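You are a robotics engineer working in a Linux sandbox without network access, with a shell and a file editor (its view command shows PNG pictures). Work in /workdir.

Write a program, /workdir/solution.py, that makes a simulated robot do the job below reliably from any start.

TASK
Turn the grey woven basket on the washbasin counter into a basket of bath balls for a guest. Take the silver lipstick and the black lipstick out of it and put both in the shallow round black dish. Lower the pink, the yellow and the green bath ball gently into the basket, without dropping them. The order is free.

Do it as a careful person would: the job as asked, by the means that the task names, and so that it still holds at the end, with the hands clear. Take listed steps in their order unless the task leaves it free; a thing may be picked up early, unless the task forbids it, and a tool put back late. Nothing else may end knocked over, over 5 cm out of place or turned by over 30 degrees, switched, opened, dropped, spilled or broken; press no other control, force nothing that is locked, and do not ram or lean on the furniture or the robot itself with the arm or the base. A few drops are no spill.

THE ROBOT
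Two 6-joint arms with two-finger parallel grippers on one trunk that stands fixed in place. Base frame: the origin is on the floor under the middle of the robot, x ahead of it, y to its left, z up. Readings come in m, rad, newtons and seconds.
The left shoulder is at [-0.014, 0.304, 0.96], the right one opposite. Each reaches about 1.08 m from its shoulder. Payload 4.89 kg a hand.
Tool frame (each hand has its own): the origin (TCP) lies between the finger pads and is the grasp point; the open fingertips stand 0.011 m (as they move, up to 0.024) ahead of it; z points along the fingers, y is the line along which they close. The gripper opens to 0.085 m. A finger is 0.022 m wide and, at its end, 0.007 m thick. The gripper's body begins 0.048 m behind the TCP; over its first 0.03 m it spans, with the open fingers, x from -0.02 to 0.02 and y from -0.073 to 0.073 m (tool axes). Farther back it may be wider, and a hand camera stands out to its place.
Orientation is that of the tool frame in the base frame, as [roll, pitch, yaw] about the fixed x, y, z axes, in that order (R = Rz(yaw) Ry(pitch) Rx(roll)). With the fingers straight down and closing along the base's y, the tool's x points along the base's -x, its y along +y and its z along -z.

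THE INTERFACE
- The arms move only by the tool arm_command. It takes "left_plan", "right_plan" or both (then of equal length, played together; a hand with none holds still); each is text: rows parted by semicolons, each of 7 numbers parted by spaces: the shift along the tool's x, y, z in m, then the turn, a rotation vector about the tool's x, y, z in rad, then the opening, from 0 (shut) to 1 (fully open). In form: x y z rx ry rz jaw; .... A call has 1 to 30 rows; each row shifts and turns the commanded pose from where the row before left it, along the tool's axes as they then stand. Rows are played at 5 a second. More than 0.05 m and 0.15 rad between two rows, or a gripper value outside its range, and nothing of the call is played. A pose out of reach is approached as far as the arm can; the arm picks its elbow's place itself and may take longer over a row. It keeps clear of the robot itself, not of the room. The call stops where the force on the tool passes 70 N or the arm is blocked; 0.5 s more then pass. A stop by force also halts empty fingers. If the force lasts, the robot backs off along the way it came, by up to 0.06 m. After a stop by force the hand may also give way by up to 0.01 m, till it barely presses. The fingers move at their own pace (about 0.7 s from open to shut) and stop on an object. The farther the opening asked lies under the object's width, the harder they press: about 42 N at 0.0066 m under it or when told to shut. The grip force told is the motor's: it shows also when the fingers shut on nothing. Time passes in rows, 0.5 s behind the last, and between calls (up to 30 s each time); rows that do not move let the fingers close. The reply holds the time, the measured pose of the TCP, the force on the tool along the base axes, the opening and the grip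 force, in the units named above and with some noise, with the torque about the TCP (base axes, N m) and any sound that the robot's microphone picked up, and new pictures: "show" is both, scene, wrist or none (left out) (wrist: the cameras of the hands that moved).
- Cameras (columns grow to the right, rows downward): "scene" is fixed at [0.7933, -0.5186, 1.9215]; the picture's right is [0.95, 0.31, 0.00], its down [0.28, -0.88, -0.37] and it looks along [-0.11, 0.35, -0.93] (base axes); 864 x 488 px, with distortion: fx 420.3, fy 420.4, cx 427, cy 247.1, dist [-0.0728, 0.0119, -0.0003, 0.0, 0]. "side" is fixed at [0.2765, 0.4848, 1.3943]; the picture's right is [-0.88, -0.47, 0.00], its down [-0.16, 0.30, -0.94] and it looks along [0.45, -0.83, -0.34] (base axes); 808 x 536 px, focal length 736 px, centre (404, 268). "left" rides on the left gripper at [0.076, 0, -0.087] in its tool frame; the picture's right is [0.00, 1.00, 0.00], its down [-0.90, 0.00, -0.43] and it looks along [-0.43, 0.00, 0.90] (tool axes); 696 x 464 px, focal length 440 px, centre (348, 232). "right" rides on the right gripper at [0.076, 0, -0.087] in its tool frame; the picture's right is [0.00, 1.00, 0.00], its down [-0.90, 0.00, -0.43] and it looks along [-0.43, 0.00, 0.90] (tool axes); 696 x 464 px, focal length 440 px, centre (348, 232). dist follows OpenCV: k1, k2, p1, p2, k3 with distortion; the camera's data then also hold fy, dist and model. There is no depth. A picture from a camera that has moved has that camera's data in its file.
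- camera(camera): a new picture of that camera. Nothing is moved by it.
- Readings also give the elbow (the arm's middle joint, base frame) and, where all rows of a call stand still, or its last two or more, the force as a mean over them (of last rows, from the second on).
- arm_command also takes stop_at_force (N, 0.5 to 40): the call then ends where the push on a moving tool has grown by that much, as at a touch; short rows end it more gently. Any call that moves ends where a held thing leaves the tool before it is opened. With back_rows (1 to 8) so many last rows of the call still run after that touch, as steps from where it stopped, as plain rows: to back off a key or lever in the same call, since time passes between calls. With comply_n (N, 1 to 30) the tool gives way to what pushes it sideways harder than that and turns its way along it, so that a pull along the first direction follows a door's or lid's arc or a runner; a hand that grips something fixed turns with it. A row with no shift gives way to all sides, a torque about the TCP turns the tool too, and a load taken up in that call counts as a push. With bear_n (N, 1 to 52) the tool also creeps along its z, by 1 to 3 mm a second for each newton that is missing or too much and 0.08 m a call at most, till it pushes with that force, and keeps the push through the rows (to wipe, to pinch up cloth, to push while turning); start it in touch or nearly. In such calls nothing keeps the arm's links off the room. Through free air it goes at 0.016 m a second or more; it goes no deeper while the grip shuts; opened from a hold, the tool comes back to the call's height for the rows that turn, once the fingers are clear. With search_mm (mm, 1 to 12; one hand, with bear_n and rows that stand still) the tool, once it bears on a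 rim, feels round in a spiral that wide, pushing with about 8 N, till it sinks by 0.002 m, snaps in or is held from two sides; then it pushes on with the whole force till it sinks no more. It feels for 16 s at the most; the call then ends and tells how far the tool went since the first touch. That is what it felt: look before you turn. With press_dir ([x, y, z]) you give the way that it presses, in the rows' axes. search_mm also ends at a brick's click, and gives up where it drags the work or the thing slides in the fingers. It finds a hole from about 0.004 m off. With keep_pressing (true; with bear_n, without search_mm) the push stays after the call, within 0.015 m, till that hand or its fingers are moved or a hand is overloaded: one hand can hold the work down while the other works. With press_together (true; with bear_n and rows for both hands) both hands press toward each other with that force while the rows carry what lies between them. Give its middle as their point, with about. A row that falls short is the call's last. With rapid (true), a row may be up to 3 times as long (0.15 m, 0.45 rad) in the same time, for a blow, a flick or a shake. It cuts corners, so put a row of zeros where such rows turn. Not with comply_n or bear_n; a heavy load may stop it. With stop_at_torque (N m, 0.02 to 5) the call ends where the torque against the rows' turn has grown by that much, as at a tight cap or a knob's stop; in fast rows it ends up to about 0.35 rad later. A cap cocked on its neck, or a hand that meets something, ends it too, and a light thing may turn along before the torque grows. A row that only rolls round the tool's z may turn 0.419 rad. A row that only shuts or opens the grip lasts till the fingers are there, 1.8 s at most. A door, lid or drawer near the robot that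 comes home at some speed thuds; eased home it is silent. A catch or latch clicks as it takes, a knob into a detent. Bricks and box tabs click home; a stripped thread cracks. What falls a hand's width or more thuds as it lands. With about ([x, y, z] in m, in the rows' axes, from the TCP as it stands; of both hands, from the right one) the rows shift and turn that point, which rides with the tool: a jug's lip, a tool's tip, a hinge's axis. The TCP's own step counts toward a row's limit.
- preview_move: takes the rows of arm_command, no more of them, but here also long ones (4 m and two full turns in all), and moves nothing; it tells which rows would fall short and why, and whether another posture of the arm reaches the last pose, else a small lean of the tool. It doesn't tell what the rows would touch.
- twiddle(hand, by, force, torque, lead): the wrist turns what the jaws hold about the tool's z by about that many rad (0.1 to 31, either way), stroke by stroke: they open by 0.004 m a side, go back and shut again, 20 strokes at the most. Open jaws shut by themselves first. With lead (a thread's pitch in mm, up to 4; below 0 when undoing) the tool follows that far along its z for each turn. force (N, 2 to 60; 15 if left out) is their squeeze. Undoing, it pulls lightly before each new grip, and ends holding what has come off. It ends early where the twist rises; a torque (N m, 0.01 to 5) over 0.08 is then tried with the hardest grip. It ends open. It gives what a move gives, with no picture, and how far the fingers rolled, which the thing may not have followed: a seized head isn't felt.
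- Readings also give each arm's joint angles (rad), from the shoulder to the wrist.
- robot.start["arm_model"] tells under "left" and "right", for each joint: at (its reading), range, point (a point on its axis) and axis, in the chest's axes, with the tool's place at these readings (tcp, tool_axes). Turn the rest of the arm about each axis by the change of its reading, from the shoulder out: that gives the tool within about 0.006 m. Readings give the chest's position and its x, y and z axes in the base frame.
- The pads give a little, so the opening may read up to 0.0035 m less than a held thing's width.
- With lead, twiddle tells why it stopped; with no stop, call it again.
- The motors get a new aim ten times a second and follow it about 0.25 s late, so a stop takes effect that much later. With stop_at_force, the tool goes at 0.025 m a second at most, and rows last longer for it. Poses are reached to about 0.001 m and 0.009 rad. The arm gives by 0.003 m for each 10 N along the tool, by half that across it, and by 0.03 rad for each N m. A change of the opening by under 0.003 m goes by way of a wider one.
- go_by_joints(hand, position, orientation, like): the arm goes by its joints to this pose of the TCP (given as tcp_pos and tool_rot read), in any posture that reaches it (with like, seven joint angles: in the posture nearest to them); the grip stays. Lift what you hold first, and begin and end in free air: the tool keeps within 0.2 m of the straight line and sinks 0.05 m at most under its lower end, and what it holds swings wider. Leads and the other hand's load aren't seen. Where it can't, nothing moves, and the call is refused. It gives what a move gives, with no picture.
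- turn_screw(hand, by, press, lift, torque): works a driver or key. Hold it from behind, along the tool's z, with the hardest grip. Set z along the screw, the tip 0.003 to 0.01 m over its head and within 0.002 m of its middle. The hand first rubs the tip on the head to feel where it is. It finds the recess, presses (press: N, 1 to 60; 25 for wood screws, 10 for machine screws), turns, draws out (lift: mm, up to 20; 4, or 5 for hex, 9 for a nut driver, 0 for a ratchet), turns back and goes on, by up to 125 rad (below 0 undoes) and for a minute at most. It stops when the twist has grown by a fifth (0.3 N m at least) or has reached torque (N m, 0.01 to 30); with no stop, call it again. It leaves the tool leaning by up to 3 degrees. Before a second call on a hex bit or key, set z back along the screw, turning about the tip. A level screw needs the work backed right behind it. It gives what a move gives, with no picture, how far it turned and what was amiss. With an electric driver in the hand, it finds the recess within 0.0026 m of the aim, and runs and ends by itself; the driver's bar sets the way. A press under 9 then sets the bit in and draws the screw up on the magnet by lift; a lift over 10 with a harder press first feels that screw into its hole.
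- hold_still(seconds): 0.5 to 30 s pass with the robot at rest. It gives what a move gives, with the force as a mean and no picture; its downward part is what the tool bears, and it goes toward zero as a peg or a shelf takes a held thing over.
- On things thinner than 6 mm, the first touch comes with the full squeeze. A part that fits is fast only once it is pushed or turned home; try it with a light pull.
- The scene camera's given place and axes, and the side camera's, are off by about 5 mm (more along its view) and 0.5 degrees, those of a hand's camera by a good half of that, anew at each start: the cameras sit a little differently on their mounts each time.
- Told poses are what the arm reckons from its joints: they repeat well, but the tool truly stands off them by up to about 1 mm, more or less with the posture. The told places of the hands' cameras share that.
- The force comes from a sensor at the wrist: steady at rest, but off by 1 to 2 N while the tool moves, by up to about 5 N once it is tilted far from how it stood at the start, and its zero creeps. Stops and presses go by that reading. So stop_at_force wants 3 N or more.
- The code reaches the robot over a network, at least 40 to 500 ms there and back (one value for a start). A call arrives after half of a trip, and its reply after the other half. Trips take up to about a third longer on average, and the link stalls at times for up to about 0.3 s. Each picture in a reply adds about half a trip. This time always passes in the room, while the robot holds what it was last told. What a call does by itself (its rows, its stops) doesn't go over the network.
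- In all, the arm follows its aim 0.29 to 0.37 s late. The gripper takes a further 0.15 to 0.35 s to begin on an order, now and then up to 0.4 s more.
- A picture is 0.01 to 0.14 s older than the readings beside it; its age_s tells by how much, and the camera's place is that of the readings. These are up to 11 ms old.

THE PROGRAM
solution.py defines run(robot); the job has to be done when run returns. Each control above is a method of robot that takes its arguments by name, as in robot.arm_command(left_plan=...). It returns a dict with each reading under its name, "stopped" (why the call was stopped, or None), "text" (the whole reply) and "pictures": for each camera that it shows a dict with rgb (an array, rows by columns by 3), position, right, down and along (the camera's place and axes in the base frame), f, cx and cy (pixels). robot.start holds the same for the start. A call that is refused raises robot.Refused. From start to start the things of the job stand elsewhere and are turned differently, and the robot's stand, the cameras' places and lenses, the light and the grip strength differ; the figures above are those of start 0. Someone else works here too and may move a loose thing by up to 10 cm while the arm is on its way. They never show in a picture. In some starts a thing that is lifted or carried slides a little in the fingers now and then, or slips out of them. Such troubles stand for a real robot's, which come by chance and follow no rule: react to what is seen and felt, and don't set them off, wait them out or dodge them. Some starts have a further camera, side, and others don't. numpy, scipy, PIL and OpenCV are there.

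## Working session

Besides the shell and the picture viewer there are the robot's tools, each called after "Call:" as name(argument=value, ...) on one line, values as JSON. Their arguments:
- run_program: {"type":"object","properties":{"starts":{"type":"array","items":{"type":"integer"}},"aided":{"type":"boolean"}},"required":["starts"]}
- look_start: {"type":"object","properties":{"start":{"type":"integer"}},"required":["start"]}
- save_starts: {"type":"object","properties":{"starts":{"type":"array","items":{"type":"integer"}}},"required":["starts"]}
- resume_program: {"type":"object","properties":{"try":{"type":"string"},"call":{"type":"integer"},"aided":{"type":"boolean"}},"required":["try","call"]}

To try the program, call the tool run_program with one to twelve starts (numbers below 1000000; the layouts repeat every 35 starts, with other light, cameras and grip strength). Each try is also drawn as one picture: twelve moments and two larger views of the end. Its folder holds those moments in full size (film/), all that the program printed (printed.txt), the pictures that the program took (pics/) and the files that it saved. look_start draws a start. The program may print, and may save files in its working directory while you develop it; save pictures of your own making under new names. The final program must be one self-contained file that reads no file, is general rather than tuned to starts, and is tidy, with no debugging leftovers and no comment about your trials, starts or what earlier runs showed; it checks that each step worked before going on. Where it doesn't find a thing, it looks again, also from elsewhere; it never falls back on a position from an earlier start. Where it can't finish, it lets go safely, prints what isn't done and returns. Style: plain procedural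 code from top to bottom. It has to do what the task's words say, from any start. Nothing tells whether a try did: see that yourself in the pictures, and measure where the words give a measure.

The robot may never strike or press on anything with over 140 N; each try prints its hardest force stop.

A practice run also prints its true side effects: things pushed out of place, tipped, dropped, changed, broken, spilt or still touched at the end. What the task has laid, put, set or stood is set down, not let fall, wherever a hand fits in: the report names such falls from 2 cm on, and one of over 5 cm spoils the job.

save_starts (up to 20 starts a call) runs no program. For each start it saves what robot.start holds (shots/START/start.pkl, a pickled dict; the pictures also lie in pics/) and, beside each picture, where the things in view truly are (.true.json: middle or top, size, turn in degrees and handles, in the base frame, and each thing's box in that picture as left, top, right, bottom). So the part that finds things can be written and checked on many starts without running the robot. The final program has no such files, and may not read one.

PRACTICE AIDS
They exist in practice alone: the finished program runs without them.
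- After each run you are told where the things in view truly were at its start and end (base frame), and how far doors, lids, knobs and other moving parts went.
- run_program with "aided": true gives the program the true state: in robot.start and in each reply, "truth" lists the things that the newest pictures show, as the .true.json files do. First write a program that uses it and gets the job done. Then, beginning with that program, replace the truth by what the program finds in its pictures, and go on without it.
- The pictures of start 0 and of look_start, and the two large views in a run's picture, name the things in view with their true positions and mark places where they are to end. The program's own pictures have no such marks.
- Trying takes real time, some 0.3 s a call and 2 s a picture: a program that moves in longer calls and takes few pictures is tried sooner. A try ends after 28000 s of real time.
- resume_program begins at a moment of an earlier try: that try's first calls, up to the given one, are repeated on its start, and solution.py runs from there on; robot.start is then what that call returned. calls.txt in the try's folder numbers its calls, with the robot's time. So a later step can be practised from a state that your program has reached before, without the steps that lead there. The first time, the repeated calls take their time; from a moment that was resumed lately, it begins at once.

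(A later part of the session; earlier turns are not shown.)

Call:
run_program(starts=[2118,2120,2122,2123,2124,2125,2126,2128,2129,2130,2131,2133], aided=false)

```text
start 2118: the program ran to its end; ended at 259 s after 133 calls; force stops 0; side effects: none; picture: runs/025_start2118/film.png
truly, at the start (base frame, m): lipstick middle [0.829, -0.336, 0.887], turned -125.0 degrees; ring dish middle [0.92, -0.437, 0.912], turned -135.0 degrees; bath fizzer middle [0.745, -0.109, 0.874], turned -85.0 degrees; woven basket middle [0.82, -0.311, 0.894], turned -135.0 degrees; bath fizzer middle [0.681, -0.201, 0.874], turned -31.0 degrees; bath fizzer middle [0.726, -0.257, 0.874], turned -139.0 degrees
truly, at the end (base frame, m): lipstick middle [0.899, -0.427, 0.888], turned -180.0 degrees; ring dish middle [0.92, -0.437, 0.912], turned -135.0 degrees; lipstick middle [0.932, -0.42, 0.888], turned 170.0 degrees; bath fizzer middle [0.814, -0.286, 0.887], turned 24.0 degrees; woven basket middle [0.824, -0.31, 0.894], turned -135.0 degrees; bath fizzer middle [0.866, -0.305, 0.878], turned -38.0 degrees; bath fizzer middle [0.818, -0.339, 0.878], turned -85.0 degrees
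truly, parts that move: spray trigger turns from 0 (shut) to 22 (open) degrees: -0 at the start, -0 to -0 on the way, -0 at the end; soap dispenser pump slides from 0 (shut) to 14 (open) mm: -0 at the start, -0 to -0 on the way, -0 at the end; first aid tin lid turns from 0 (shut) to 100 (open) degrees: -0 at the start, -0 to -0 on the way, -0 at the end
Done: the lipsticks are in the dish, the balls in the basket.

start 2120: the program ran to its end; ended at 322 s after 160 calls; force stops 0; side effects: none; picture: runs/025_start2120/film.png
truly, at the start (base frame, m): lipstick middle [0.814, -0.317, 0.887], turned 59.0 degrees; ring dish middle [0.92, -0.437, 0.912], turned -135.0 degrees; lipstick middle [0.867, -0.323, 0.887], turned 59.0 degrees; bath fizzer middle [0.804, -0.155, 0.874], turned 74.0 degrees; woven basket middle [0.825, -0.342, 0.894], turned 49.0 degrees; bath fizzer middle [0.66, -0.187, 0.874], turned 39.0 degrees; bath fizzer middle [0.733, -0.29, 0.874], turned 33.0 degrees
truly, at the end (base frame, m): lipstick middle [0.911, -0.418, 0.888], turned -96.0 degrees; ring dish middle [0.92, -0.437, 0.912], turned -135.0 degrees; lipstick middle [0.94, -0.427, 0.888], turned -26.0 degrees; bath fizzer middle [0.808, -0.34, 0.878], turned -170.0 degrees; woven basket middle [0.829, -0.345, 0.894], turned 50.0 degrees; bath fizzer middle [0.869, -0.335, 0.878], turned -22.0 degrees; bath fizzer middle [0.832, -0.383, 0.878], turned 67.0 degrees
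truly, parts that move: spray trigger turns from 0 (shut) to 22 (open) degrees: -0 at the start, -0 to -0 on the way, -0 at the end; soap dispenser pump slides from 0 (shut) to 14 (open) mm: -0 at the start, -0 to -0 on the way, -0 at the end
Setback: the ball could not be lowered nearer than 67 mm to the basket's floor
Done: the lipsticks are in the dish, the balls in the basket.

start 2122: the program ran to its end; ended at 250 s after 127 calls; force stops 0; side effects: none; picture: runs/025_start2122/film.png
truly, at the start (base frame, m): lipstick middle [0.793, -0.372, 0.887], turned -125.0 degrees; ring dish middle [0.885, -0.473, 0.912], turned -135.0 degrees; bath fizzer middle [0.757, -0.23, 0.874], turned -27.0 degrees; woven basket middle [0.785, -0.346, 0.894], turned -135.0 degrees; bath fizzer middle [0.672, -0.195, 0.874], turned -46.0 degrees; bath fizzer middle [0.611, -0.252, 0.874], turned -27.0 degrees; room spray bottle middle [0.804, -0.121, 1.179], turned 155.0 degrees; spray trigger middle [0.815, -0.096, 1.238], turned to -0.0 degrees (shut 0.0, open 22.0)
truly, at the end (base frame, m): lipstick middle [0.875, -0.454, 0.888], turned -125.0 degrees; ring dish middle [0.885, -0.473, 0.912], turned -135.0 degrees; lipstick middle [0.866, -0.482, 0.888], turned -70.0 degrees; bath fizzer middle [0.774, -0.323, 0.878], turned -56.0 degrees; woven basket middle [0.787, -0.346, 0.894], turned -135.0 degrees; bath fizzer middle [0.781, -0.372, 0.878], turned -130.0 degrees; bath fizzer middle [0.826, -0.338, 0.878], turned -46.0 degrees; room spray bottle middle [0.804, -0.121, 1.179], turned 155.0 degrees; spray trigger middle [0.815, -0.096, 1.238], turned to -0.0 degrees (shut 0.0, open 22.0)
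truly, parts that move: spray trigger turns from 0 (shut) to 22 (open) degrees: -0 at the start, -0 to -0 on the way, -0 at the end; soap dispenser pump slides from 0 (shut) to 14 (open) mm: -0 at the start, -0 to -0 on the way, -0 at the end; left vanity door turns from 0 (shut) to 88 (open) degrees: 0 at the start, 0 to 0 on the way, 0 at the end; first aid tin lid turns from 0 (shut) to 100 (open) degrees: -0 at the start, -0 to -0 on the way, -0 at the end
Done: the lipsticks are in the dish, the balls in the basket.

start 2123: the program ran to its end; ended at 259 s after 138 calls; force stops 0; side effects: none; picture: runs/025_start2123/film.png
truly, at the start (base frame, m): lipstick middle [0.814, -0.301, 0.887], turned -131.0 degrees; ring dish middle [0.88, -0.418, 0.912], turned -113.0 degrees; lipstick middle [0.763, -0.286, 0.887], turned -131.0 degrees; bath fizzer middle [0.771, -0.117, 0.874], turned 108.0 degrees; woven basket middle [0.808, -0.275, 0.894], turned -141.0 degrees; bath fizzer middle [0.714, -0.177, 0.874], turned -135.0 degrees; bath fizzer middle [0.686, -0.247, 0.874], turned -135.0 degrees; room spray bottle middle [0.839, -0.086, 1.179], turned 155.0 degrees; spray trigger middle [0.851, -0.061, 1.238], turned to -0.0 degrees (shut 0.0, open 22.0); scent refill box middle [0.879, -0.132, 1.169], turned -129.0 degrees
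truly, at the end (base frame, m): lipstick middle [0.882, -0.398, 0.888], turned -133.0 degrees; ring dish middle [0.88, -0.418, 0.912], turned -113.0 degrees; lipstick middle [0.861, -0.419, 0.888], turned -118.0 degrees; bath fizzer middle [0.838, -0.275, 0.887], turned 60.0 degrees; woven basket middle [0.808, -0.275, 0.894], turned -141.0 degrees; bath fizzer middle [0.801, -0.313, 0.878], turned -129.0 degrees; bath fizzer middle [0.787, -0.265, 0.878], turned 175.0 degrees; room spray bottle middle [0.839, -0.086, 1.179], turned 155.0 degrees; spray trigger middle [0.851, -0.061, 1.238], turned to -0.0 degrees (shut 0.0, open 22.0); scent refill box middle [0.879, -0.132, 1.169], turned -129.0 degrees
truly, parts that move: spray trigger turns from 0 (shut) to 22 (open) degrees: -0 at the start, -0 to -0 on the way, -0 at the end; soap dispenser pump slides from 0 (shut) to 14 (open) mm: -0 at the start, -0 to -0 on the way, -0 at the end
Done: the lipsticks are in the dish, the balls in the basket.

start 2124: the program ran to its end; ended at 286 s after 147 calls; force stops 0; side effects: none; picture: runs/025_start2124/film.png
truly, at the start (base frame, m): lipstick middle [0.787, -0.349, 0.887], turned 160.0 degrees; ring dish middle [0.92, -0.437, 0.912], turned -135.0 degrees; lipstick middle [0.783, -0.296, 0.887], turned 160.0 degrees; bath fizzer middle [0.814, -0.162, 0.874], turned 135.0 degrees; woven basket middle [0.81, -0.334, 0.894], turned 150.0 degrees; bath fizzer middle [0.724, -0.136, 0.874], turned 69.0 degrees; bath fizzer middle [0.69, -0.26, 0.874], turned 111.0 degrees
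truly, at the end (base frame, m): lipstick middle [0.893, -0.443, 0.888], turned -137.0 degrees; ring dish middle [0.902, -0.461, 0.912], turned -133.0 degrees; lipstick middle [0.921, -0.45, 0.888], turned -30.0 degrees; bath fizzer middle [0.813, -0.359, 0.887], turned 147.0 degrees; woven basket middle [0.81, -0.338, 0.894], turned 150.0 degrees; bath fizzer middle [0.804, -0.313, 0.878], turned 97.0 degrees; bath fizzer middle [0.852, -0.334, 0.878], turned 55.0 degrees
truly, parts that move: spray trigger turns from 0 (shut) to 22 (open) degrees: -0 at the start, -0 to -0 on the way, -0 at the end; soap dispenser pump slides from 0 (shut) to 14 (open) mm: -0 at the start, -0 to -0 on the way, -0 at the end
Done: the lipsticks are in the dish, the balls in the basket.

start 2125: the program ran to its end; ended at 265 s after 133 calls; force stops 0; side effects: none; picture: runs/025_start2125/film.png
truly, at the start (base frame, m): lipstick middle [0.829, -0.29, 0.887], turned -34.0 degrees; ring dish middle [0.92, -0.437, 0.912], turned -135.0 degrees; lipstick middle [0.82, -0.343, 0.887], turned -34.0 degrees; bath fizzer middle [0.778, -0.141, 0.874], turned -135.0 degrees; woven basket middle [0.804, -0.299, 0.894], turned -44.0 degrees; bath fizzer middle [0.741, -0.204, 0.874], turned -59.0 degrees; bath fizzer middle [0.665, -0.264, 0.874], turned 12.0 degrees
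truly, at the end (base frame, m): lipstick middle [0.91, -0.42, 0.888], turned -107.0 degrees; ring dish middle [0.92, -0.437, 0.912], turned -135.0 degrees; lipstick middle [0.939, -0.427, 0.888], turned -30.0 degrees; bath fizzer middle [0.829, -0.285, 0.887], turned -159.0 degrees; woven basket middle [0.804, -0.299, 0.894], turned -44.0 degrees; bath fizzer middle [0.773, -0.293, 0.878], turned 52.0 degrees; bath fizzer middle [0.81, -0.34, 0.878], turned 53.0 degrees
truly, parts that move: spray trigger turns from 0 (shut) to 22 (open) degrees: -0 at the start, -0 to -0 on the way, -0 at the end; soap dispenser pump slides from 0 (shut) to 14 (open) mm: -0 at the start, -0 to -0 on the way, -0 at the end
Done: the lipsticks are in the dish, the balls in the basket.

start 2126: the program ran to its end; ended at 238 s after 129 calls; force stops 0; side effects: none; picture: runs/025_start2126/film.png
truly, at the start (base frame, m): lipstick middle [0.793, -0.337, 0.887], turned -120.0 degrees; ring dish middle [0.905, -0.4, 0.912], turned -34.0 degrees; lipstick middle [0.74, -0.332, 0.887], turned -120.0 degrees; bath fizzer middle [0.794, -0.133, 0.874], turned -76.0 degrees; woven basket middle [0.782, -0.312, 0.894], turned -130.0 degrees; bath fizzer middle [0.714, -0.177, 0.874], turned -135.0 degrees; bath fizzer middle [0.66, -0.247, 0.874], turned -33.0 degrees; basin tap lever middle [0.707, -0.698, 0.953], turned to -0.0 degrees (shut 0.0, open 25.0); lipstick cap middle [0.74, -0.332, 0.904], turned -120.0 degrees; basin tap heat collar middle [0.72, -0.711, 0.936], turned to 0.0 degrees (shut 45.0, open -45.0); soap dispenser pump middle [0.907, -0.566, 1.029], slid to -0.0 (shut 0.0, open 0.014); lipstick cap middle [0.793, -0.337, 0.904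], turned -120.0 degrees; worn soap middle [0.782, -0.619, 0.883], turned -123.0 degrees
truly, at the end (base frame, m): lipstick middle [0.871, -0.382, 0.888], turned -175.0 degrees; ring dish middle [0.89, -0.374, 0.912], turned -34.0 degrees; lipstick middle [0.889, -0.351, 0.888], turned -123.0 degrees; bath fizzer middle [0.772, -0.278, 0.878], turned -167.0 degrees; woven basket middle [0.777, -0.309, 0.894], turned -128.0 degrees; bath fizzer middle [0.774, -0.335, 0.878], turned 162.0 degrees; bath fizzer middle [0.817, -0.3, 0.878], turned 9.0 degrees; basin tap lever middle [0.707, -0.698, 0.953], turned to -0.0 degrees (shut 0.0, open 25.0); basin tap heat collar middle [0.72, -0.711, 0.936], turned to 0.0 degrees (shut 45.0, open -45.0); soap dispenser pump middle [0.907, -0.566, 1.029], slid to -0.0 (shut 0.0, open 0.014); worn soap middle [0.782, -0.619, 0.883], turned -123.0 degrees; lipstick cap middle [0.871, -0.382, 0.905], turned -175.0 degrees
truly, parts that move: basin tap lever turns from 0 (shut) to 25 (open) degrees: -0 at the start, -0 to -0 on the way, -0 at the end; basin tap heat collar turns from 45 (shut) to -45 (open) degrees: 0 at the start, 0 to 0 on the way, 0 at the end; soap dispenser pump slides from 0 (shut) to 14 (open) mm: -0 at the start, -0 to -0 on the way, -0 at the end; spray trigger turns from 0 (shut) to 22 (open) degrees: -0 at the start, -0 to -0 on the way, -0 at the end
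Done: the lipsticks are in the dish, the balls in the basket.

start 2128: the program ran to its end; ended at 502 s after 232 calls; force stops 0; side effects: none; picture: runs/025_start2128/film.png
truly, at the start (base frame, m): lipstick middle [0.824, 0.248, 0.887], turned -80.0 degrees; ring dish middle [0.96, 0.241, 0.912], turned -90.0 degrees; lipstick middle [0.78, 0.218, 0.887], turned -80.0 degrees; bath fizzer middle [0.634, 0.364, 0.874], turned -73.0 degrees; woven basket middle [0.8, 0.26, 0.894], turned -90.0 degrees; bath fizzer middle [0.668, 0.28, 0.874], turned -80.0 degrees; bath fizzer middle [0.689, 0.184, 0.874], turned -16.0 degrees; room spray bottle middle [0.654, 0.433, 1.179], turned -160.0 degrees; green purge knob middle [0.589, 0.656, 1.352], turned to 0.0 degrees (shut 0.0, open 90.0); candle glass middle [0.648, 0.558, 1.117], turned -90.0 degrees; scent refill box middle [0.715, 0.428, 1.169], turned -84.0 degrees; heater stop valve middle [0.638, 0.621, 1.378], turned to 90.0 degrees (shut 0.0, open 90.0); first aid tin lid middle [0.612, 0.668, 1.155], turned to -0.0 degrees (shut 0.0, open 100.0); first aid tin middle [0.612, 0.668, 1.111], turned -90.0 degrees; eucalyptus lotion bottle cap middle [0.715, 0.652, 1.237], turned -70.0 degrees; eucalyptus lotion bottle middle [0.715, 0.652, 1.159], turned -70.0 degrees
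truly, at the end (base frame, m): lipstick middle [0.943, 0.255, 0.888], turned -60.0 degrees; ring dish middle [0.96, 0.241, 0.912], turned -90.0 degrees; lipstick middle [0.964, 0.266, 0.888], turned -137.0 degrees; bath fizzer middle [0.797, 0.233, 0.878], turned -169.0 degrees; woven basket middle [0.796, 0.259, 0.894], turned -89.0 degrees; bath fizzer middle [0.821, 0.285, 0.878], turned -50.0 degrees; bath fizzer middle [0.772, 0.294, 0.878], turned 2.0 degrees; room spray bottle middle [0.654, 0.433, 1.179], turned -160.0 degrees; green purge knob middle [0.589, 0.656, 1.352], turned to 0.0 degrees (shut 0.0, open 90.0); candle glass middle [0.648, 0.558, 1.117], turned -90.0 degrees; scent refill box middle [0.715, 0.428, 1.169], turned -84.0 degrees; heater stop valve middle [0.638, 0.621, 1.378], turned to 90.0 degrees (shut 0.0, open 90.0); first aid tin lid middle [0.612, 0.668, 1.155], turned to -0.0 degrees (shut 0.0, open 100.0); first aid tin middle [0.612, 0.668, 1.111], turned -90.0 degrees; eucalyptus lotion bottle cap middle [0.715, 0.652, 1.237], turned -70.0 degrees; eucalyptus lotion bottle middle [0.715, 0.652, 1.159], turned -70.0 degrees
truly, parts that move: green purge knob turns from 0 (shut) to 90 (open) degrees: 0 at the start, 0 to 0 on the way, 0 at the end; heater stop valve turns from 0 (shut) to 90 (open) degrees: 90 at the start, 90 to 90 on the way, 90 at the end; first aid tin lid turns from 0 (shut) to 100 (open) degrees: -0 at the start, -0 to -0 on the way, -0 at the end; soap dispenser pump slides from 0 (shut) to 14 (open) mm: -0 at the start, -0 to -0 on the way, -0 at the end; basin tap lever turns from 0 (shut) to 25 (open) degrees: -0 at the start, -0 to -0 on the way, -0 at the end
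Setback: no clear pose to set the lipstick down
Setback: no clear pose to set the lipstick down
Setback: no clear pose to set the lipstick down
Setback: no clear pose to set the lipstick down
Setback: no clear pose to set the lipstick down
Setback: no clear pose to set the lipstick down
Setback: no clear pose to set the lipstick down
Setback: no clear pose to slide the basket
Done: the lipsticks are in the dish, the balls in the basket.

start 2129: the program ran to its end; ended at 263 s after 132 calls; force stops 0; side effects: none; picture: runs/025_start2129/film.png
truly, at the start (base frame, m): lipstick middle [0.793, -0.372, 0.887], turned -125.0 degrees; ring dish middle [0.885, -0.473, 0.912], turned -135.0 degrees; lipstick middle [0.741, -0.362, 0.887], turned -125.0 degrees; bath fizzer middle [0.709, -0.138, 0.874], turned 85.0 degrees; woven basket middle [0.785, -0.346, 0.894], turned -135.0 degrees; bath fizzer middle [0.679, -0.212, 0.874], turned -135.0 degrees; bath fizzer middle [0.729, -0.261, 0.874], turned -64.0 degrees; lipstick cap middle [0.741, -0.362, 0.904], turned -125.0 degrees; basin tap lever middle [0.671, -0.733, 0.953], turned to -0.0 degrees (shut 0.0, open 25.0); room spray bottle middle [0.804, -0.121, 1.179], turned 155.0 degrees; spray trigger middle [0.815, -0.096, 1.238], turned to -0.0 degrees (shut 0.0, open 22.0); lipstick cap middle [0.793, -0.372, 0.904], turned -125.0 degrees
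truly, at the end (base frame, m): lipstick middle [0.879, -0.456, 0.888], turned -130.0 degrees; ring dish middle [0.885, -0.473, 0.912], turned -135.0 degrees; lipstick middle [0.868, -0.483, 0.888], turned -70.0 degrees; bath fizzer middle [0.815, -0.356, 0.886], turned 11.0 degrees; woven basket middle [0.785, -0.346, 0.894], turned -135.0 degrees; bath fizzer middle [0.79, -0.305, 0.878], turned -153.0 degrees; bath fizzer middle [0.759, -0.346, 0.878], turned -132.0 degrees; basin tap lever middle [0.671, -0.733, 0.953], turned to -0.0 degrees (shut 0.0, open 25.0); room spray bottle middle [0.804, -0.121, 1.179], turned 155.0 degrees; spray trigger middle [0.815, -0.096, 1.238], turned to -0.0 degrees (shut 0.0, open 22.0)
truly, parts that move: basin tap lever turns from 0 (shut) to 25 (open) degrees: -0 at the start, -0 to -0 on the way, -0 at the end; spray trigger turns from 0 (shut) to 22 (open) degrees: -0 at the start, -0 to -0 on the way, -0 at the end; soap dispenser pump slides from 0 (shut) to 14 (open) mm: -0 at the start, -0 to -0 on the way, -0 at the end; first aid tin lid turns from 0 (shut) to 100 (open) degrees: -0 at the start, -0 to -0 on the way, -0 at the end
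Done: the lipsticks are in the dish, the balls in the basket.

start 2130: the program ran to its end; ended at 232 s after 125 calls; force stops 0; side effects: none; picture: runs/025_start2130/film.png
truly, at the start (base frame, m): lipstick middle [0.829, -0.336, 0.887], turned -125.0 degrees; ring dish middle [0.92, -0.437, 0.912], turned -135.0 degrees; lipstick middle [0.776, -0.327, 0.887], turned -125.0 degrees; bath fizzer middle [0.763, -0.224, 0.874], turned -41.0 degrees; woven basket middle [0.82, -0.311, 0.894], turned -135.0 degrees; bath fizzer middle [0.714, -0.177, 0.874], turned -135.0 degrees; bath fizzer middle [0.644, -0.22, 0.874], turned -171.0 degrees; room spray bottle middle [0.839, -0.086, 1.179], turned 155.0 degrees; spray trigger middle [0.851, -0.061, 1.238], turned to -0.0 degrees (shut 0.0, open 22.0); scent refill box middle [0.879, -0.132, 1.169], turned -129.0 degrees
truly, at the end (base frame, m): lipstick middle [0.911, -0.419, 0.888], turned -125.0 degrees; ring dish middle [0.92, -0.437, 0.912], turned -135.0 degrees; lipstick middle [0.94, -0.428, 0.888], turned -30.0 degrees; bath fizzer middle [0.864, -0.308, 0.878], turned -20.0 degrees; woven basket middle [0.823, -0.312, 0.894], turned -136.0 degrees; bath fizzer middle [0.82, -0.285, 0.878], turned -78.0 degrees; bath fizzer middle [0.819, -0.337, 0.878], turned -89.0 degrees; room spray bottle middle [0.839, -0.086, 1.179], turned 155.0 degrees; spray trigger middle [0.851, -0.061, 1.238], turned to -0.0 degrees (shut 0.0, open 22.0); scent refill box middle [0.879, -0.132, 1.169], turned -129.0 degrees
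truly, parts that move: spray trigger turns from 0 (shut) to 22 (open) degrees: -0 at the start, -0 to -0 on the way, -0 at the end; soap dispenser pump slides from 0 (shut) to 14 (open) mm: -0 at the start, -0 to -0 on the way, -0 at the end
Done: the lipsticks are in the dish, the balls in the basket.

start 2131: the program ran to its end; ended at 333 s after 150 calls; force stops 0; side effects: none; picture: runs/025_start2131/film.png
truly, at the start (base frame, m): lipstick middle [0.803, 0.027, 0.887], turned -63.0 degrees; ring dish middle [0.96, 0.041, 0.912], turned -90.0 degrees; bath fizzer middle [0.639, 0.162, 0.874], turned 60.0 degrees; woven basket middle [0.777, 0.032, 0.894], turned -73.0 degrees; bath fizzer middle [0.63, 0.08, 0.874], turned -90.0 degrees; bath fizzer middle [0.648, -0.006, 0.874], turned 143.0 degrees; candle glass middle [0.648, 0.358, 1.117], turned -90.0 degrees; room spray bottle middle [0.654, 0.233, 1.179], turned -160.0 degrees; first aid tin middle [0.612, 0.468, 1.111], turned -90.0 degrees; first aid tin lid middle [0.612, 0.468, 1.155], turned to -0.0 degrees (shut 0.0, open 100.0); spray trigger middle [0.645, 0.258, 1.238], turned to -0.0 degrees (shut 0.0, open 22.0); scent refill box middle [0.715, 0.228, 1.169], turned -84.0 degrees; eucalyptus lotion bottle middle [0.715, 0.452, 1.159], turned -70.0 degrees; toothpaste box middle [0.634, 0.564, 1.13], turned -87.0 degrees; green purge knob middle [0.589, 0.456, 1.352], turned to 0.0 degrees (shut 0.0, open 90.0); eucalyptus lotion bottle cap middle [0.715, 0.452, 1.237], turned -70.0 degrees
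truly, at the end (base frame, m): lipstick middle [0.94, 0.046, 0.888], turned -53.0 degrees; ring dish middle [0.96, 0.041, 0.912], turned -90.0 degrees; lipstick middle [0.973, 0.064, 0.888], turned -163.0 degrees; bath fizzer middle [0.753, 0.047, 0.887], turned -11.0 degrees; woven basket middle [0.775, 0.034, 0.894], turned -73.0 degrees; bath fizzer middle [0.789, 0.075, 0.878], turned -115.0 degrees; bath fizzer middle [0.796, 0.017, 0.878], turned 125.0 degrees; candle glass middle [0.648, 0.358, 1.117], turned -90.0 degrees; room spray bottle middle [0.654, 0.233, 1.179], turned -160.0 degrees; first aid tin middle [0.612, 0.468, 1.111], turned -90.0 degrees; first aid tin lid middle [0.612, 0.468, 1.155], turned to -0.0 degrees (shut 0.0, open 100.0); spray trigger middle [0.645, 0.258, 1.238], turned to -0.0 degrees (shut 0.0, open 22.0); scent refill box middle [0.715, 0.228, 1.169], turned -84.0 degrees; eucalyptus lotion bottle middle [0.715, 0.452, 1.159], turned -70.0 degrees; toothpaste box middle [0.634, 0.564, 1.13], turned -87.0 degrees; green purge knob middle [0.589, 0.456, 1.352], turned to 0.0 degrees (shut 0.0, open 90.0)
truly, parts that move: first aid tin lid turns from 0 (shut) to 100 (open) degrees: -0 at the start, -0 to -0 on the way, -0 at the end; spray trigger turns from 0 (shut) to 22 (open) degrees: -0 at the start, -0 to -0 on the way, -0 at the end; green purge knob turns from 0 (shut) to 90 (open) degrees: 0 at the start, 0 to 0 on the way, 0 at the end; soap dispenser pump slides from 0 (shut) to 14 (open) mm: -0 at the start, -0 to -0 on the way, -0 at the end
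Done: the lipsticks are in the dish, the balls in the basket.

start 2133: the program ran to its end; ended at 448 s after 199 calls; force stops 0; side effects: none; picture: runs/025_start2133/film.png
truly, at the start (base frame, m): lipstick middle [0.864, 0.023, 0.887], turned 27.0 degrees; ring dish middle [1.01, -0.009, 0.912], turned -90.0 degrees; lipstick middle [0.906, -0.01, 0.887], turned 27.0 degrees; bath fizzer middle [0.667, 0.116, 0.874], turned 58.0 degrees; woven basket middle [0.86, -0.003, 0.894], turned 17.0 degrees; bath fizzer middle [0.669, 0.029, 0.874], turned -9.0 degrees; bath fizzer middle [0.677, -0.041, 0.874], turned 88.0 degrees; room spray bottle middle [0.704, 0.183, 1.179], turned -160.0 degrees; spray trigger middle [0.695, 0.208, 1.238], turned to -0.0 degrees (shut 0.0, open 22.0); candle glass middle [0.698, 0.308, 1.117], turned -90.0 degrees; scent refill box middle [0.765, 0.178, 1.169], turned -84.0 degrees; first aid tin lid middle [0.662, 0.418, 1.155], turned to -0.0 degrees (shut 0.0, open 100.0); first aid tin middle [0.662, 0.418, 1.111], turned -90.0 degrees; heater stop valve middle [0.688, 0.371, 1.378], turned to 90.0 degrees (shut 0.0, open 90.0); eucalyptus lotion bottle middle [0.765, 0.402, 1.159], turned -70.0 degrees; eucalyptus lotion bottle cap middle [0.765, 0.402, 1.237], turned -70.0 degrees
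truly, at the end (base frame, m): lipstick middle [0.987, -0.009, 0.888], turned -25.0 degrees; ring dish middle [1.01, -0.009, 0.912], turned -90.0 degrees; bath fizzer middle [0.885, -0.016, 0.878], turned 34.0 degrees; woven basket middle [0.858, -0.003, 0.894], turned 17.0 degrees; bath fizzer middle [0.818, 0.011, 0.878], turned 23.0 degrees; bath fizzer middle [0.836, -0.035, 0.878], turned 121.0 degrees; room spray bottle middle [0.704, 0.183, 1.179], turned -160.0 degrees; spray trigger middle [0.695, 0.208, 1.238], turned to -0.0 degrees (shut 0.0, open 22.0); candle glass middle [0.698, 0.308, 1.117], turned -90.0 degrees; scent refill box middle [0.765, 0.178, 1.169], turned -84.0 degrees; first aid tin lid middle [0.662, 0.418, 1.155], turned to -0.0 degrees (shut 0.0, open 100.0); first aid tin middle [0.662, 0.418, 1.111], turned -90.0 degrees; heater stop valve middle [0.688, 0.371, 1.378], turned to 90.0 degrees (shut 0.0, open 90.0); eucalyptus lotion bottle middle [0.765, 0.402, 1.159], turned -70.0 degrees; eucalyptus lotion bottle cap middle [0.765, 0.402, 1.237], turned -70.0 degrees; toothpaste box middle [0.684, 0.514, 1.13], turned -87.0 degrees
truly, parts that move: spray trigger turns from 0 (shut) to 22 (open) degrees: -0 at the start, -0 to -0 on the way, -0 at the end; first aid tin lid turns from 0 (shut) to 100 (open) degrees: -0 at the start, -0 to -0 on the way, -0 at the end; heater stop valve turns from 0 (shut) to 90 (open) degrees: 90 at the start, 90 to 90 on the way, 90 at the end; soap dispenser pump slides from 0 (shut) to 14 (open) mm: -0 at the start, -0 to -0 on the way, -0 at the end
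Done: the lipsticks are in the dish, the balls in the basket.
```

```bash
cd /workdir && cat pv.py && ls runs/024_start2109 && ls runs/024_start2109/pics | head -80 | tr '\n' ' ' && echo && cut -c1-170 runs/024_start2109/calls.txt | head -60; grep -n "grip missed" -B40 -A12 solution.py
```

```text
"""pv.py RUN scale cols name.. : sheet of a run's own pictures -> v/pv.png"""
import sys,cv2,numpy as np,glob
run,scale,cols=sys.argv[1],float(sys.argv[2]),int(sys.argv[3]); ims=[]
for n in sys.argv[4:]:
    f=sorted(glob.glob(f'runs/{run}/pics/*[tf].png'))[int(n)] if n.startswith('-') else glob.glob(f'runs/{run}/pics/{int(n):03d}_*.png')[0]
    im=cv2.imread(f); im=(255*(im/255)**.75).astype(np.uint8); im=cv2.resize(im,(int(696*scale),int(464*scale)),interpolation=cv2.INTER_AREA); cv2.putText(im,f.split('/')[-1][:-4],(4,16),0,.55,(0,255,255),2); ims.append(im)
while len(ims)%cols: ims.append(0*ims[0])
cv2.imwrite('v/pv.png',np.vstack([np.hstack(ims[i:i+cols]) for i in range(0,len(ims),cols)]))
calls.txt
film
film.png
pics
printed.txt
solution.py
000_left.json 000_left.png 000_right.json 000_right.png 000_scene.json 000_scene.png 000_side.json 000_side.png 001_scene.json 001_scene.png 004_right.json 004_right.png 006_right.json 006_right.png 010_right.json 010_right.png 014_right.json 014_right.png 025_right.json 025_right.png 029_right.json 029_right.png 035_right.json 035_right.png 039_right.json 039_right.png 049_right.json 049_right.png 053_right.json 053_right.png 059_right.json 059_right.png 063_right.json 063_right.png 074_right.json 074_right.png 084_right.json 084_right.png 088_right.json 088_right.png 099_right.json 099_right.png 101_right.json 101_right.png 112_right.json 112_right.png 116_right.json 116_right.png 127_right.json 127_right.png 130_right.json 130_right.png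 139_right.json 139_right.png 148_right.json 148_right.png 152_right.json 152_right.png 161_right.json 161_right.png 171_right.json 171_right.png 174_right.json 174_right.png 
1 1.0 s camera
2 6.1 s arm_command
3 6.3 s camera
4 9.2 s arm_command
5 9.3 s camera
6 16.8 s arm_command
7 18.3 s arm_command
8 18.5 s camera
9 24.3 s arm_command
10 27.3 s arm_command
11 27.4 s camera
12 30.0 s arm_command
13 33.0 s arm_command
14 34.4 s arm_command
15 35.9 s arm_command
16 37.5 s arm_command
17 39.1 s arm_command
18 42.1 s arm_command
19 42.3 s camera
20 43.7 s arm_command
21 47.7 s arm_command
22 47.8 s camera
23 51.8 s arm_command
24 53.3 s arm_command
25 54.9 s arm_command
26 56.1 s arm_command
27 56.3 s camera
28 59.4 s arm_command
29 61.2 s arm_command
30 61.4 s camera
31 63.7 s arm_command
32 66.5 s arm_command
33 67.8 s arm_command
34 69.4 s arm_command
35 71.0 s arm_command
36 72.6 s arm_command
37 74.2 s arm_command
38 74.4 s camera
39 75.8 s arm_command
40 79.8 s arm_command
41 80.0 s camera
42 83.5 s arm_command
43 85.0 s arm_command
44 86.6 s arm_command
45 87.8 s arm_command
46 88.0 s camera
47 91.1 s arm_command
48 93.8 s arm_command
49 94.0 s camera
50 96.1 s arm_command
51 100.5 s arm_command
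52 101.7 s arm_command
53 103.9 s arm_command
54 105.5 s arm_command
55 107.4 s arm_command
56 109.8 s arm_command
57 110.0 s camera
58 111.5 s arm_command
59 115.4 s arm_command
60 119.7 s arm_command
1441-            break
1442-        before, pose = pose, plan()
1443-    raise Setback("the things are not where they were")
1444-
1445-
1446-def lower(job, *places):
1447-    """Go down by way of these places, slowly to the last, until a touch; returns the height left over it."""
1448-    for place in places:
1449-        slow = place is places[-1]
1450-        if move(job, place, step=0.002 if slow else 0.005, touch=3 if slow else 4):
1451-            break
1452-    return job.aim[job.hand][0][2] - places[-1][2]
1453-
1454-
1455-def rise(job, height):
1456-    """Go straight up to a height, slowly at first."""
1457-    place = job.aim[job.hand][0]
1458-    if place[2] < height - 0.04:
1459-        move(job, place + 0.03 * UP, step=0.008)
1460-    if place[2] < height - 0.001:
1461-        move(job, at_height(place, height), step=0.02)
1462-
1463-
1464-def holding(job):
1465-    return abs(job.reading[job.hand + "_opening"] - job.load.width) < 0.008
1466-
1467-
1468-def pick_up(job, plan):
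1469-    """Grip a thing and lift it. A ball that reads narrow is held above its middle, and is gripped anew."""
1470-    grasp = hover_over(job, lambda: plan(job))
1471-    if lower(job, grasp.place + 0.004 * UP, grasp.place) > 0.002:
1472-        raise Setback("the fingers met something on the way down")
1473-    job.load = grasp.load
1474-    if 0.04 < set_opening(job, 0.0) < 2 * BALL_RADIUS - 0.0024 and job.load.colour:
1475-        set_opening(job, grasp.opening)
1476-        move(job, grasp.place + 0.003 * grasp.turn[:, 2], step=0.002, touch=3)
1477-        set_opening(job, 0.0)
1478-    if not holding(job):
1479-        job.load = None
1480-        set_opening(job, grasp.opening)
1481:        raise Setback("the grip missed")
1482-    job.sticks = [stick for stick in job.sticks if stick is not job.load.source]
1483-    job.balls.pop(job.load.colour, None)
1484-    rise(job, job.load.carry)
1485-
1486-
1487-def let_go(job, opening):
1488-    """Open the hand, note where the thing was left, and draw the hand up."""
1489-    place, turn = job.aim[job.hand]
1490-    if job.load.colour:
1491-        job.balls[job.load.colour] = at_height(place + turn @ job.load.spheres[0, :3], FLOOR_Z + BALL_MIDDLE)
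1492-    else:
1493-        job.sticks.append(place + job.load.ends @ turn.T)
```

```bash
cd /workdir && for r in 025_start2133 025_start2128 024_start2109 024_start2111 024_start2115 025_start2120; do echo $r; ls runs/$r/pics/*.png | xargs -n1 basename | sed 's/.png//' | tr '\n' ' '; echo; done; python pv.py 025_start2133 0.6 3 -1 -2 -3 -4 -5 -6 && cp v/pv.png v/pv_2133.png
```

```text
025_start2133
000_left 000_right 000_scene 000_side 001_scene 004_right 006_right 009_right 011_right 014_right 018_right 031_right 035_right 045_right 050_right 056_right 061_right 071_right 075_right 081_right 085_right 094_right 098_right 104_right 108_right 118_right 127_right 131_right 141_right 143_right 154_right 156_right 166_right 169_right 179_right 189_right 192_right 202_right 206_right 215_right 224_right 227_right 237_right 239_right 
025_start2128
000_left 000_right 000_scene 000_side 001_scene 004_right 009_left 013_left 024_left 028_left 039_left 043_left 054_left 058_left 064_left 068_left 078_left 082_left 088_left 092_left 101_left 106_left 109_left 113_left 115_left 120_left 123_left 127_left 130_left 132_left 136_left 141_left 145_left 154_left 163_left 167_left 177_left 182_right 192_right 194_right 204_right 207_right 216_right 226_right 230_right 233_right 237_right 247_right 257_left 259_left 270_left 273_left 
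024_start2109
000_left 000_right 000_scene 000_side 001_scene 004_right 006_right 010_right 014_right 025_right 029_right 035_right 039_right 049_right 053_right 059_right 063_right 074_right 084_right 088_right 099_right 101_right 112_right 116_right 127_right 130_right 139_right 148_right 152_right 161_right 171_right 174_right 
024_start2111
000_left 000_right 000_scene 000_side 001_scene 003_right 006_right 010_right 012_right 015_right 019_right 029_right 033_right 039_right 043_right 053_right 057_right 063_right 067_right 077_right 087_right 091_right 101_right 104_right 114_right 118_right 127_right 136_right 140_right 152_right 154_right 163_right 173_right 175_right 
024_start2115
000_left 000_right 000_scene 000_side 001_scene 004_right 007_right 009_right 013_right 024_right 028_right 034_right 038_right 049_right 051_right 055_right 061_right 066_right 076_right 087_right 090_right 101_right 104_right 114_right 119_right 131_right 133_right 143_right 152_right 156_right 165_right 175_right 177_right 
025_start2120
000_left 000_right 000_scene 000_side 001_scene 004_right 006_right 009_right 011_right 013_right 017_right 028_right 032_right 038_right 042_right 053_right 057_right 063_right 067_right 077_right 087_right 091_right 102_right 104_right 115_right 118_right 128_right 139_right 142_right 153_right 156_right 165_right 173_right 177_right 179_right 181_right 191_right 193_right 
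```

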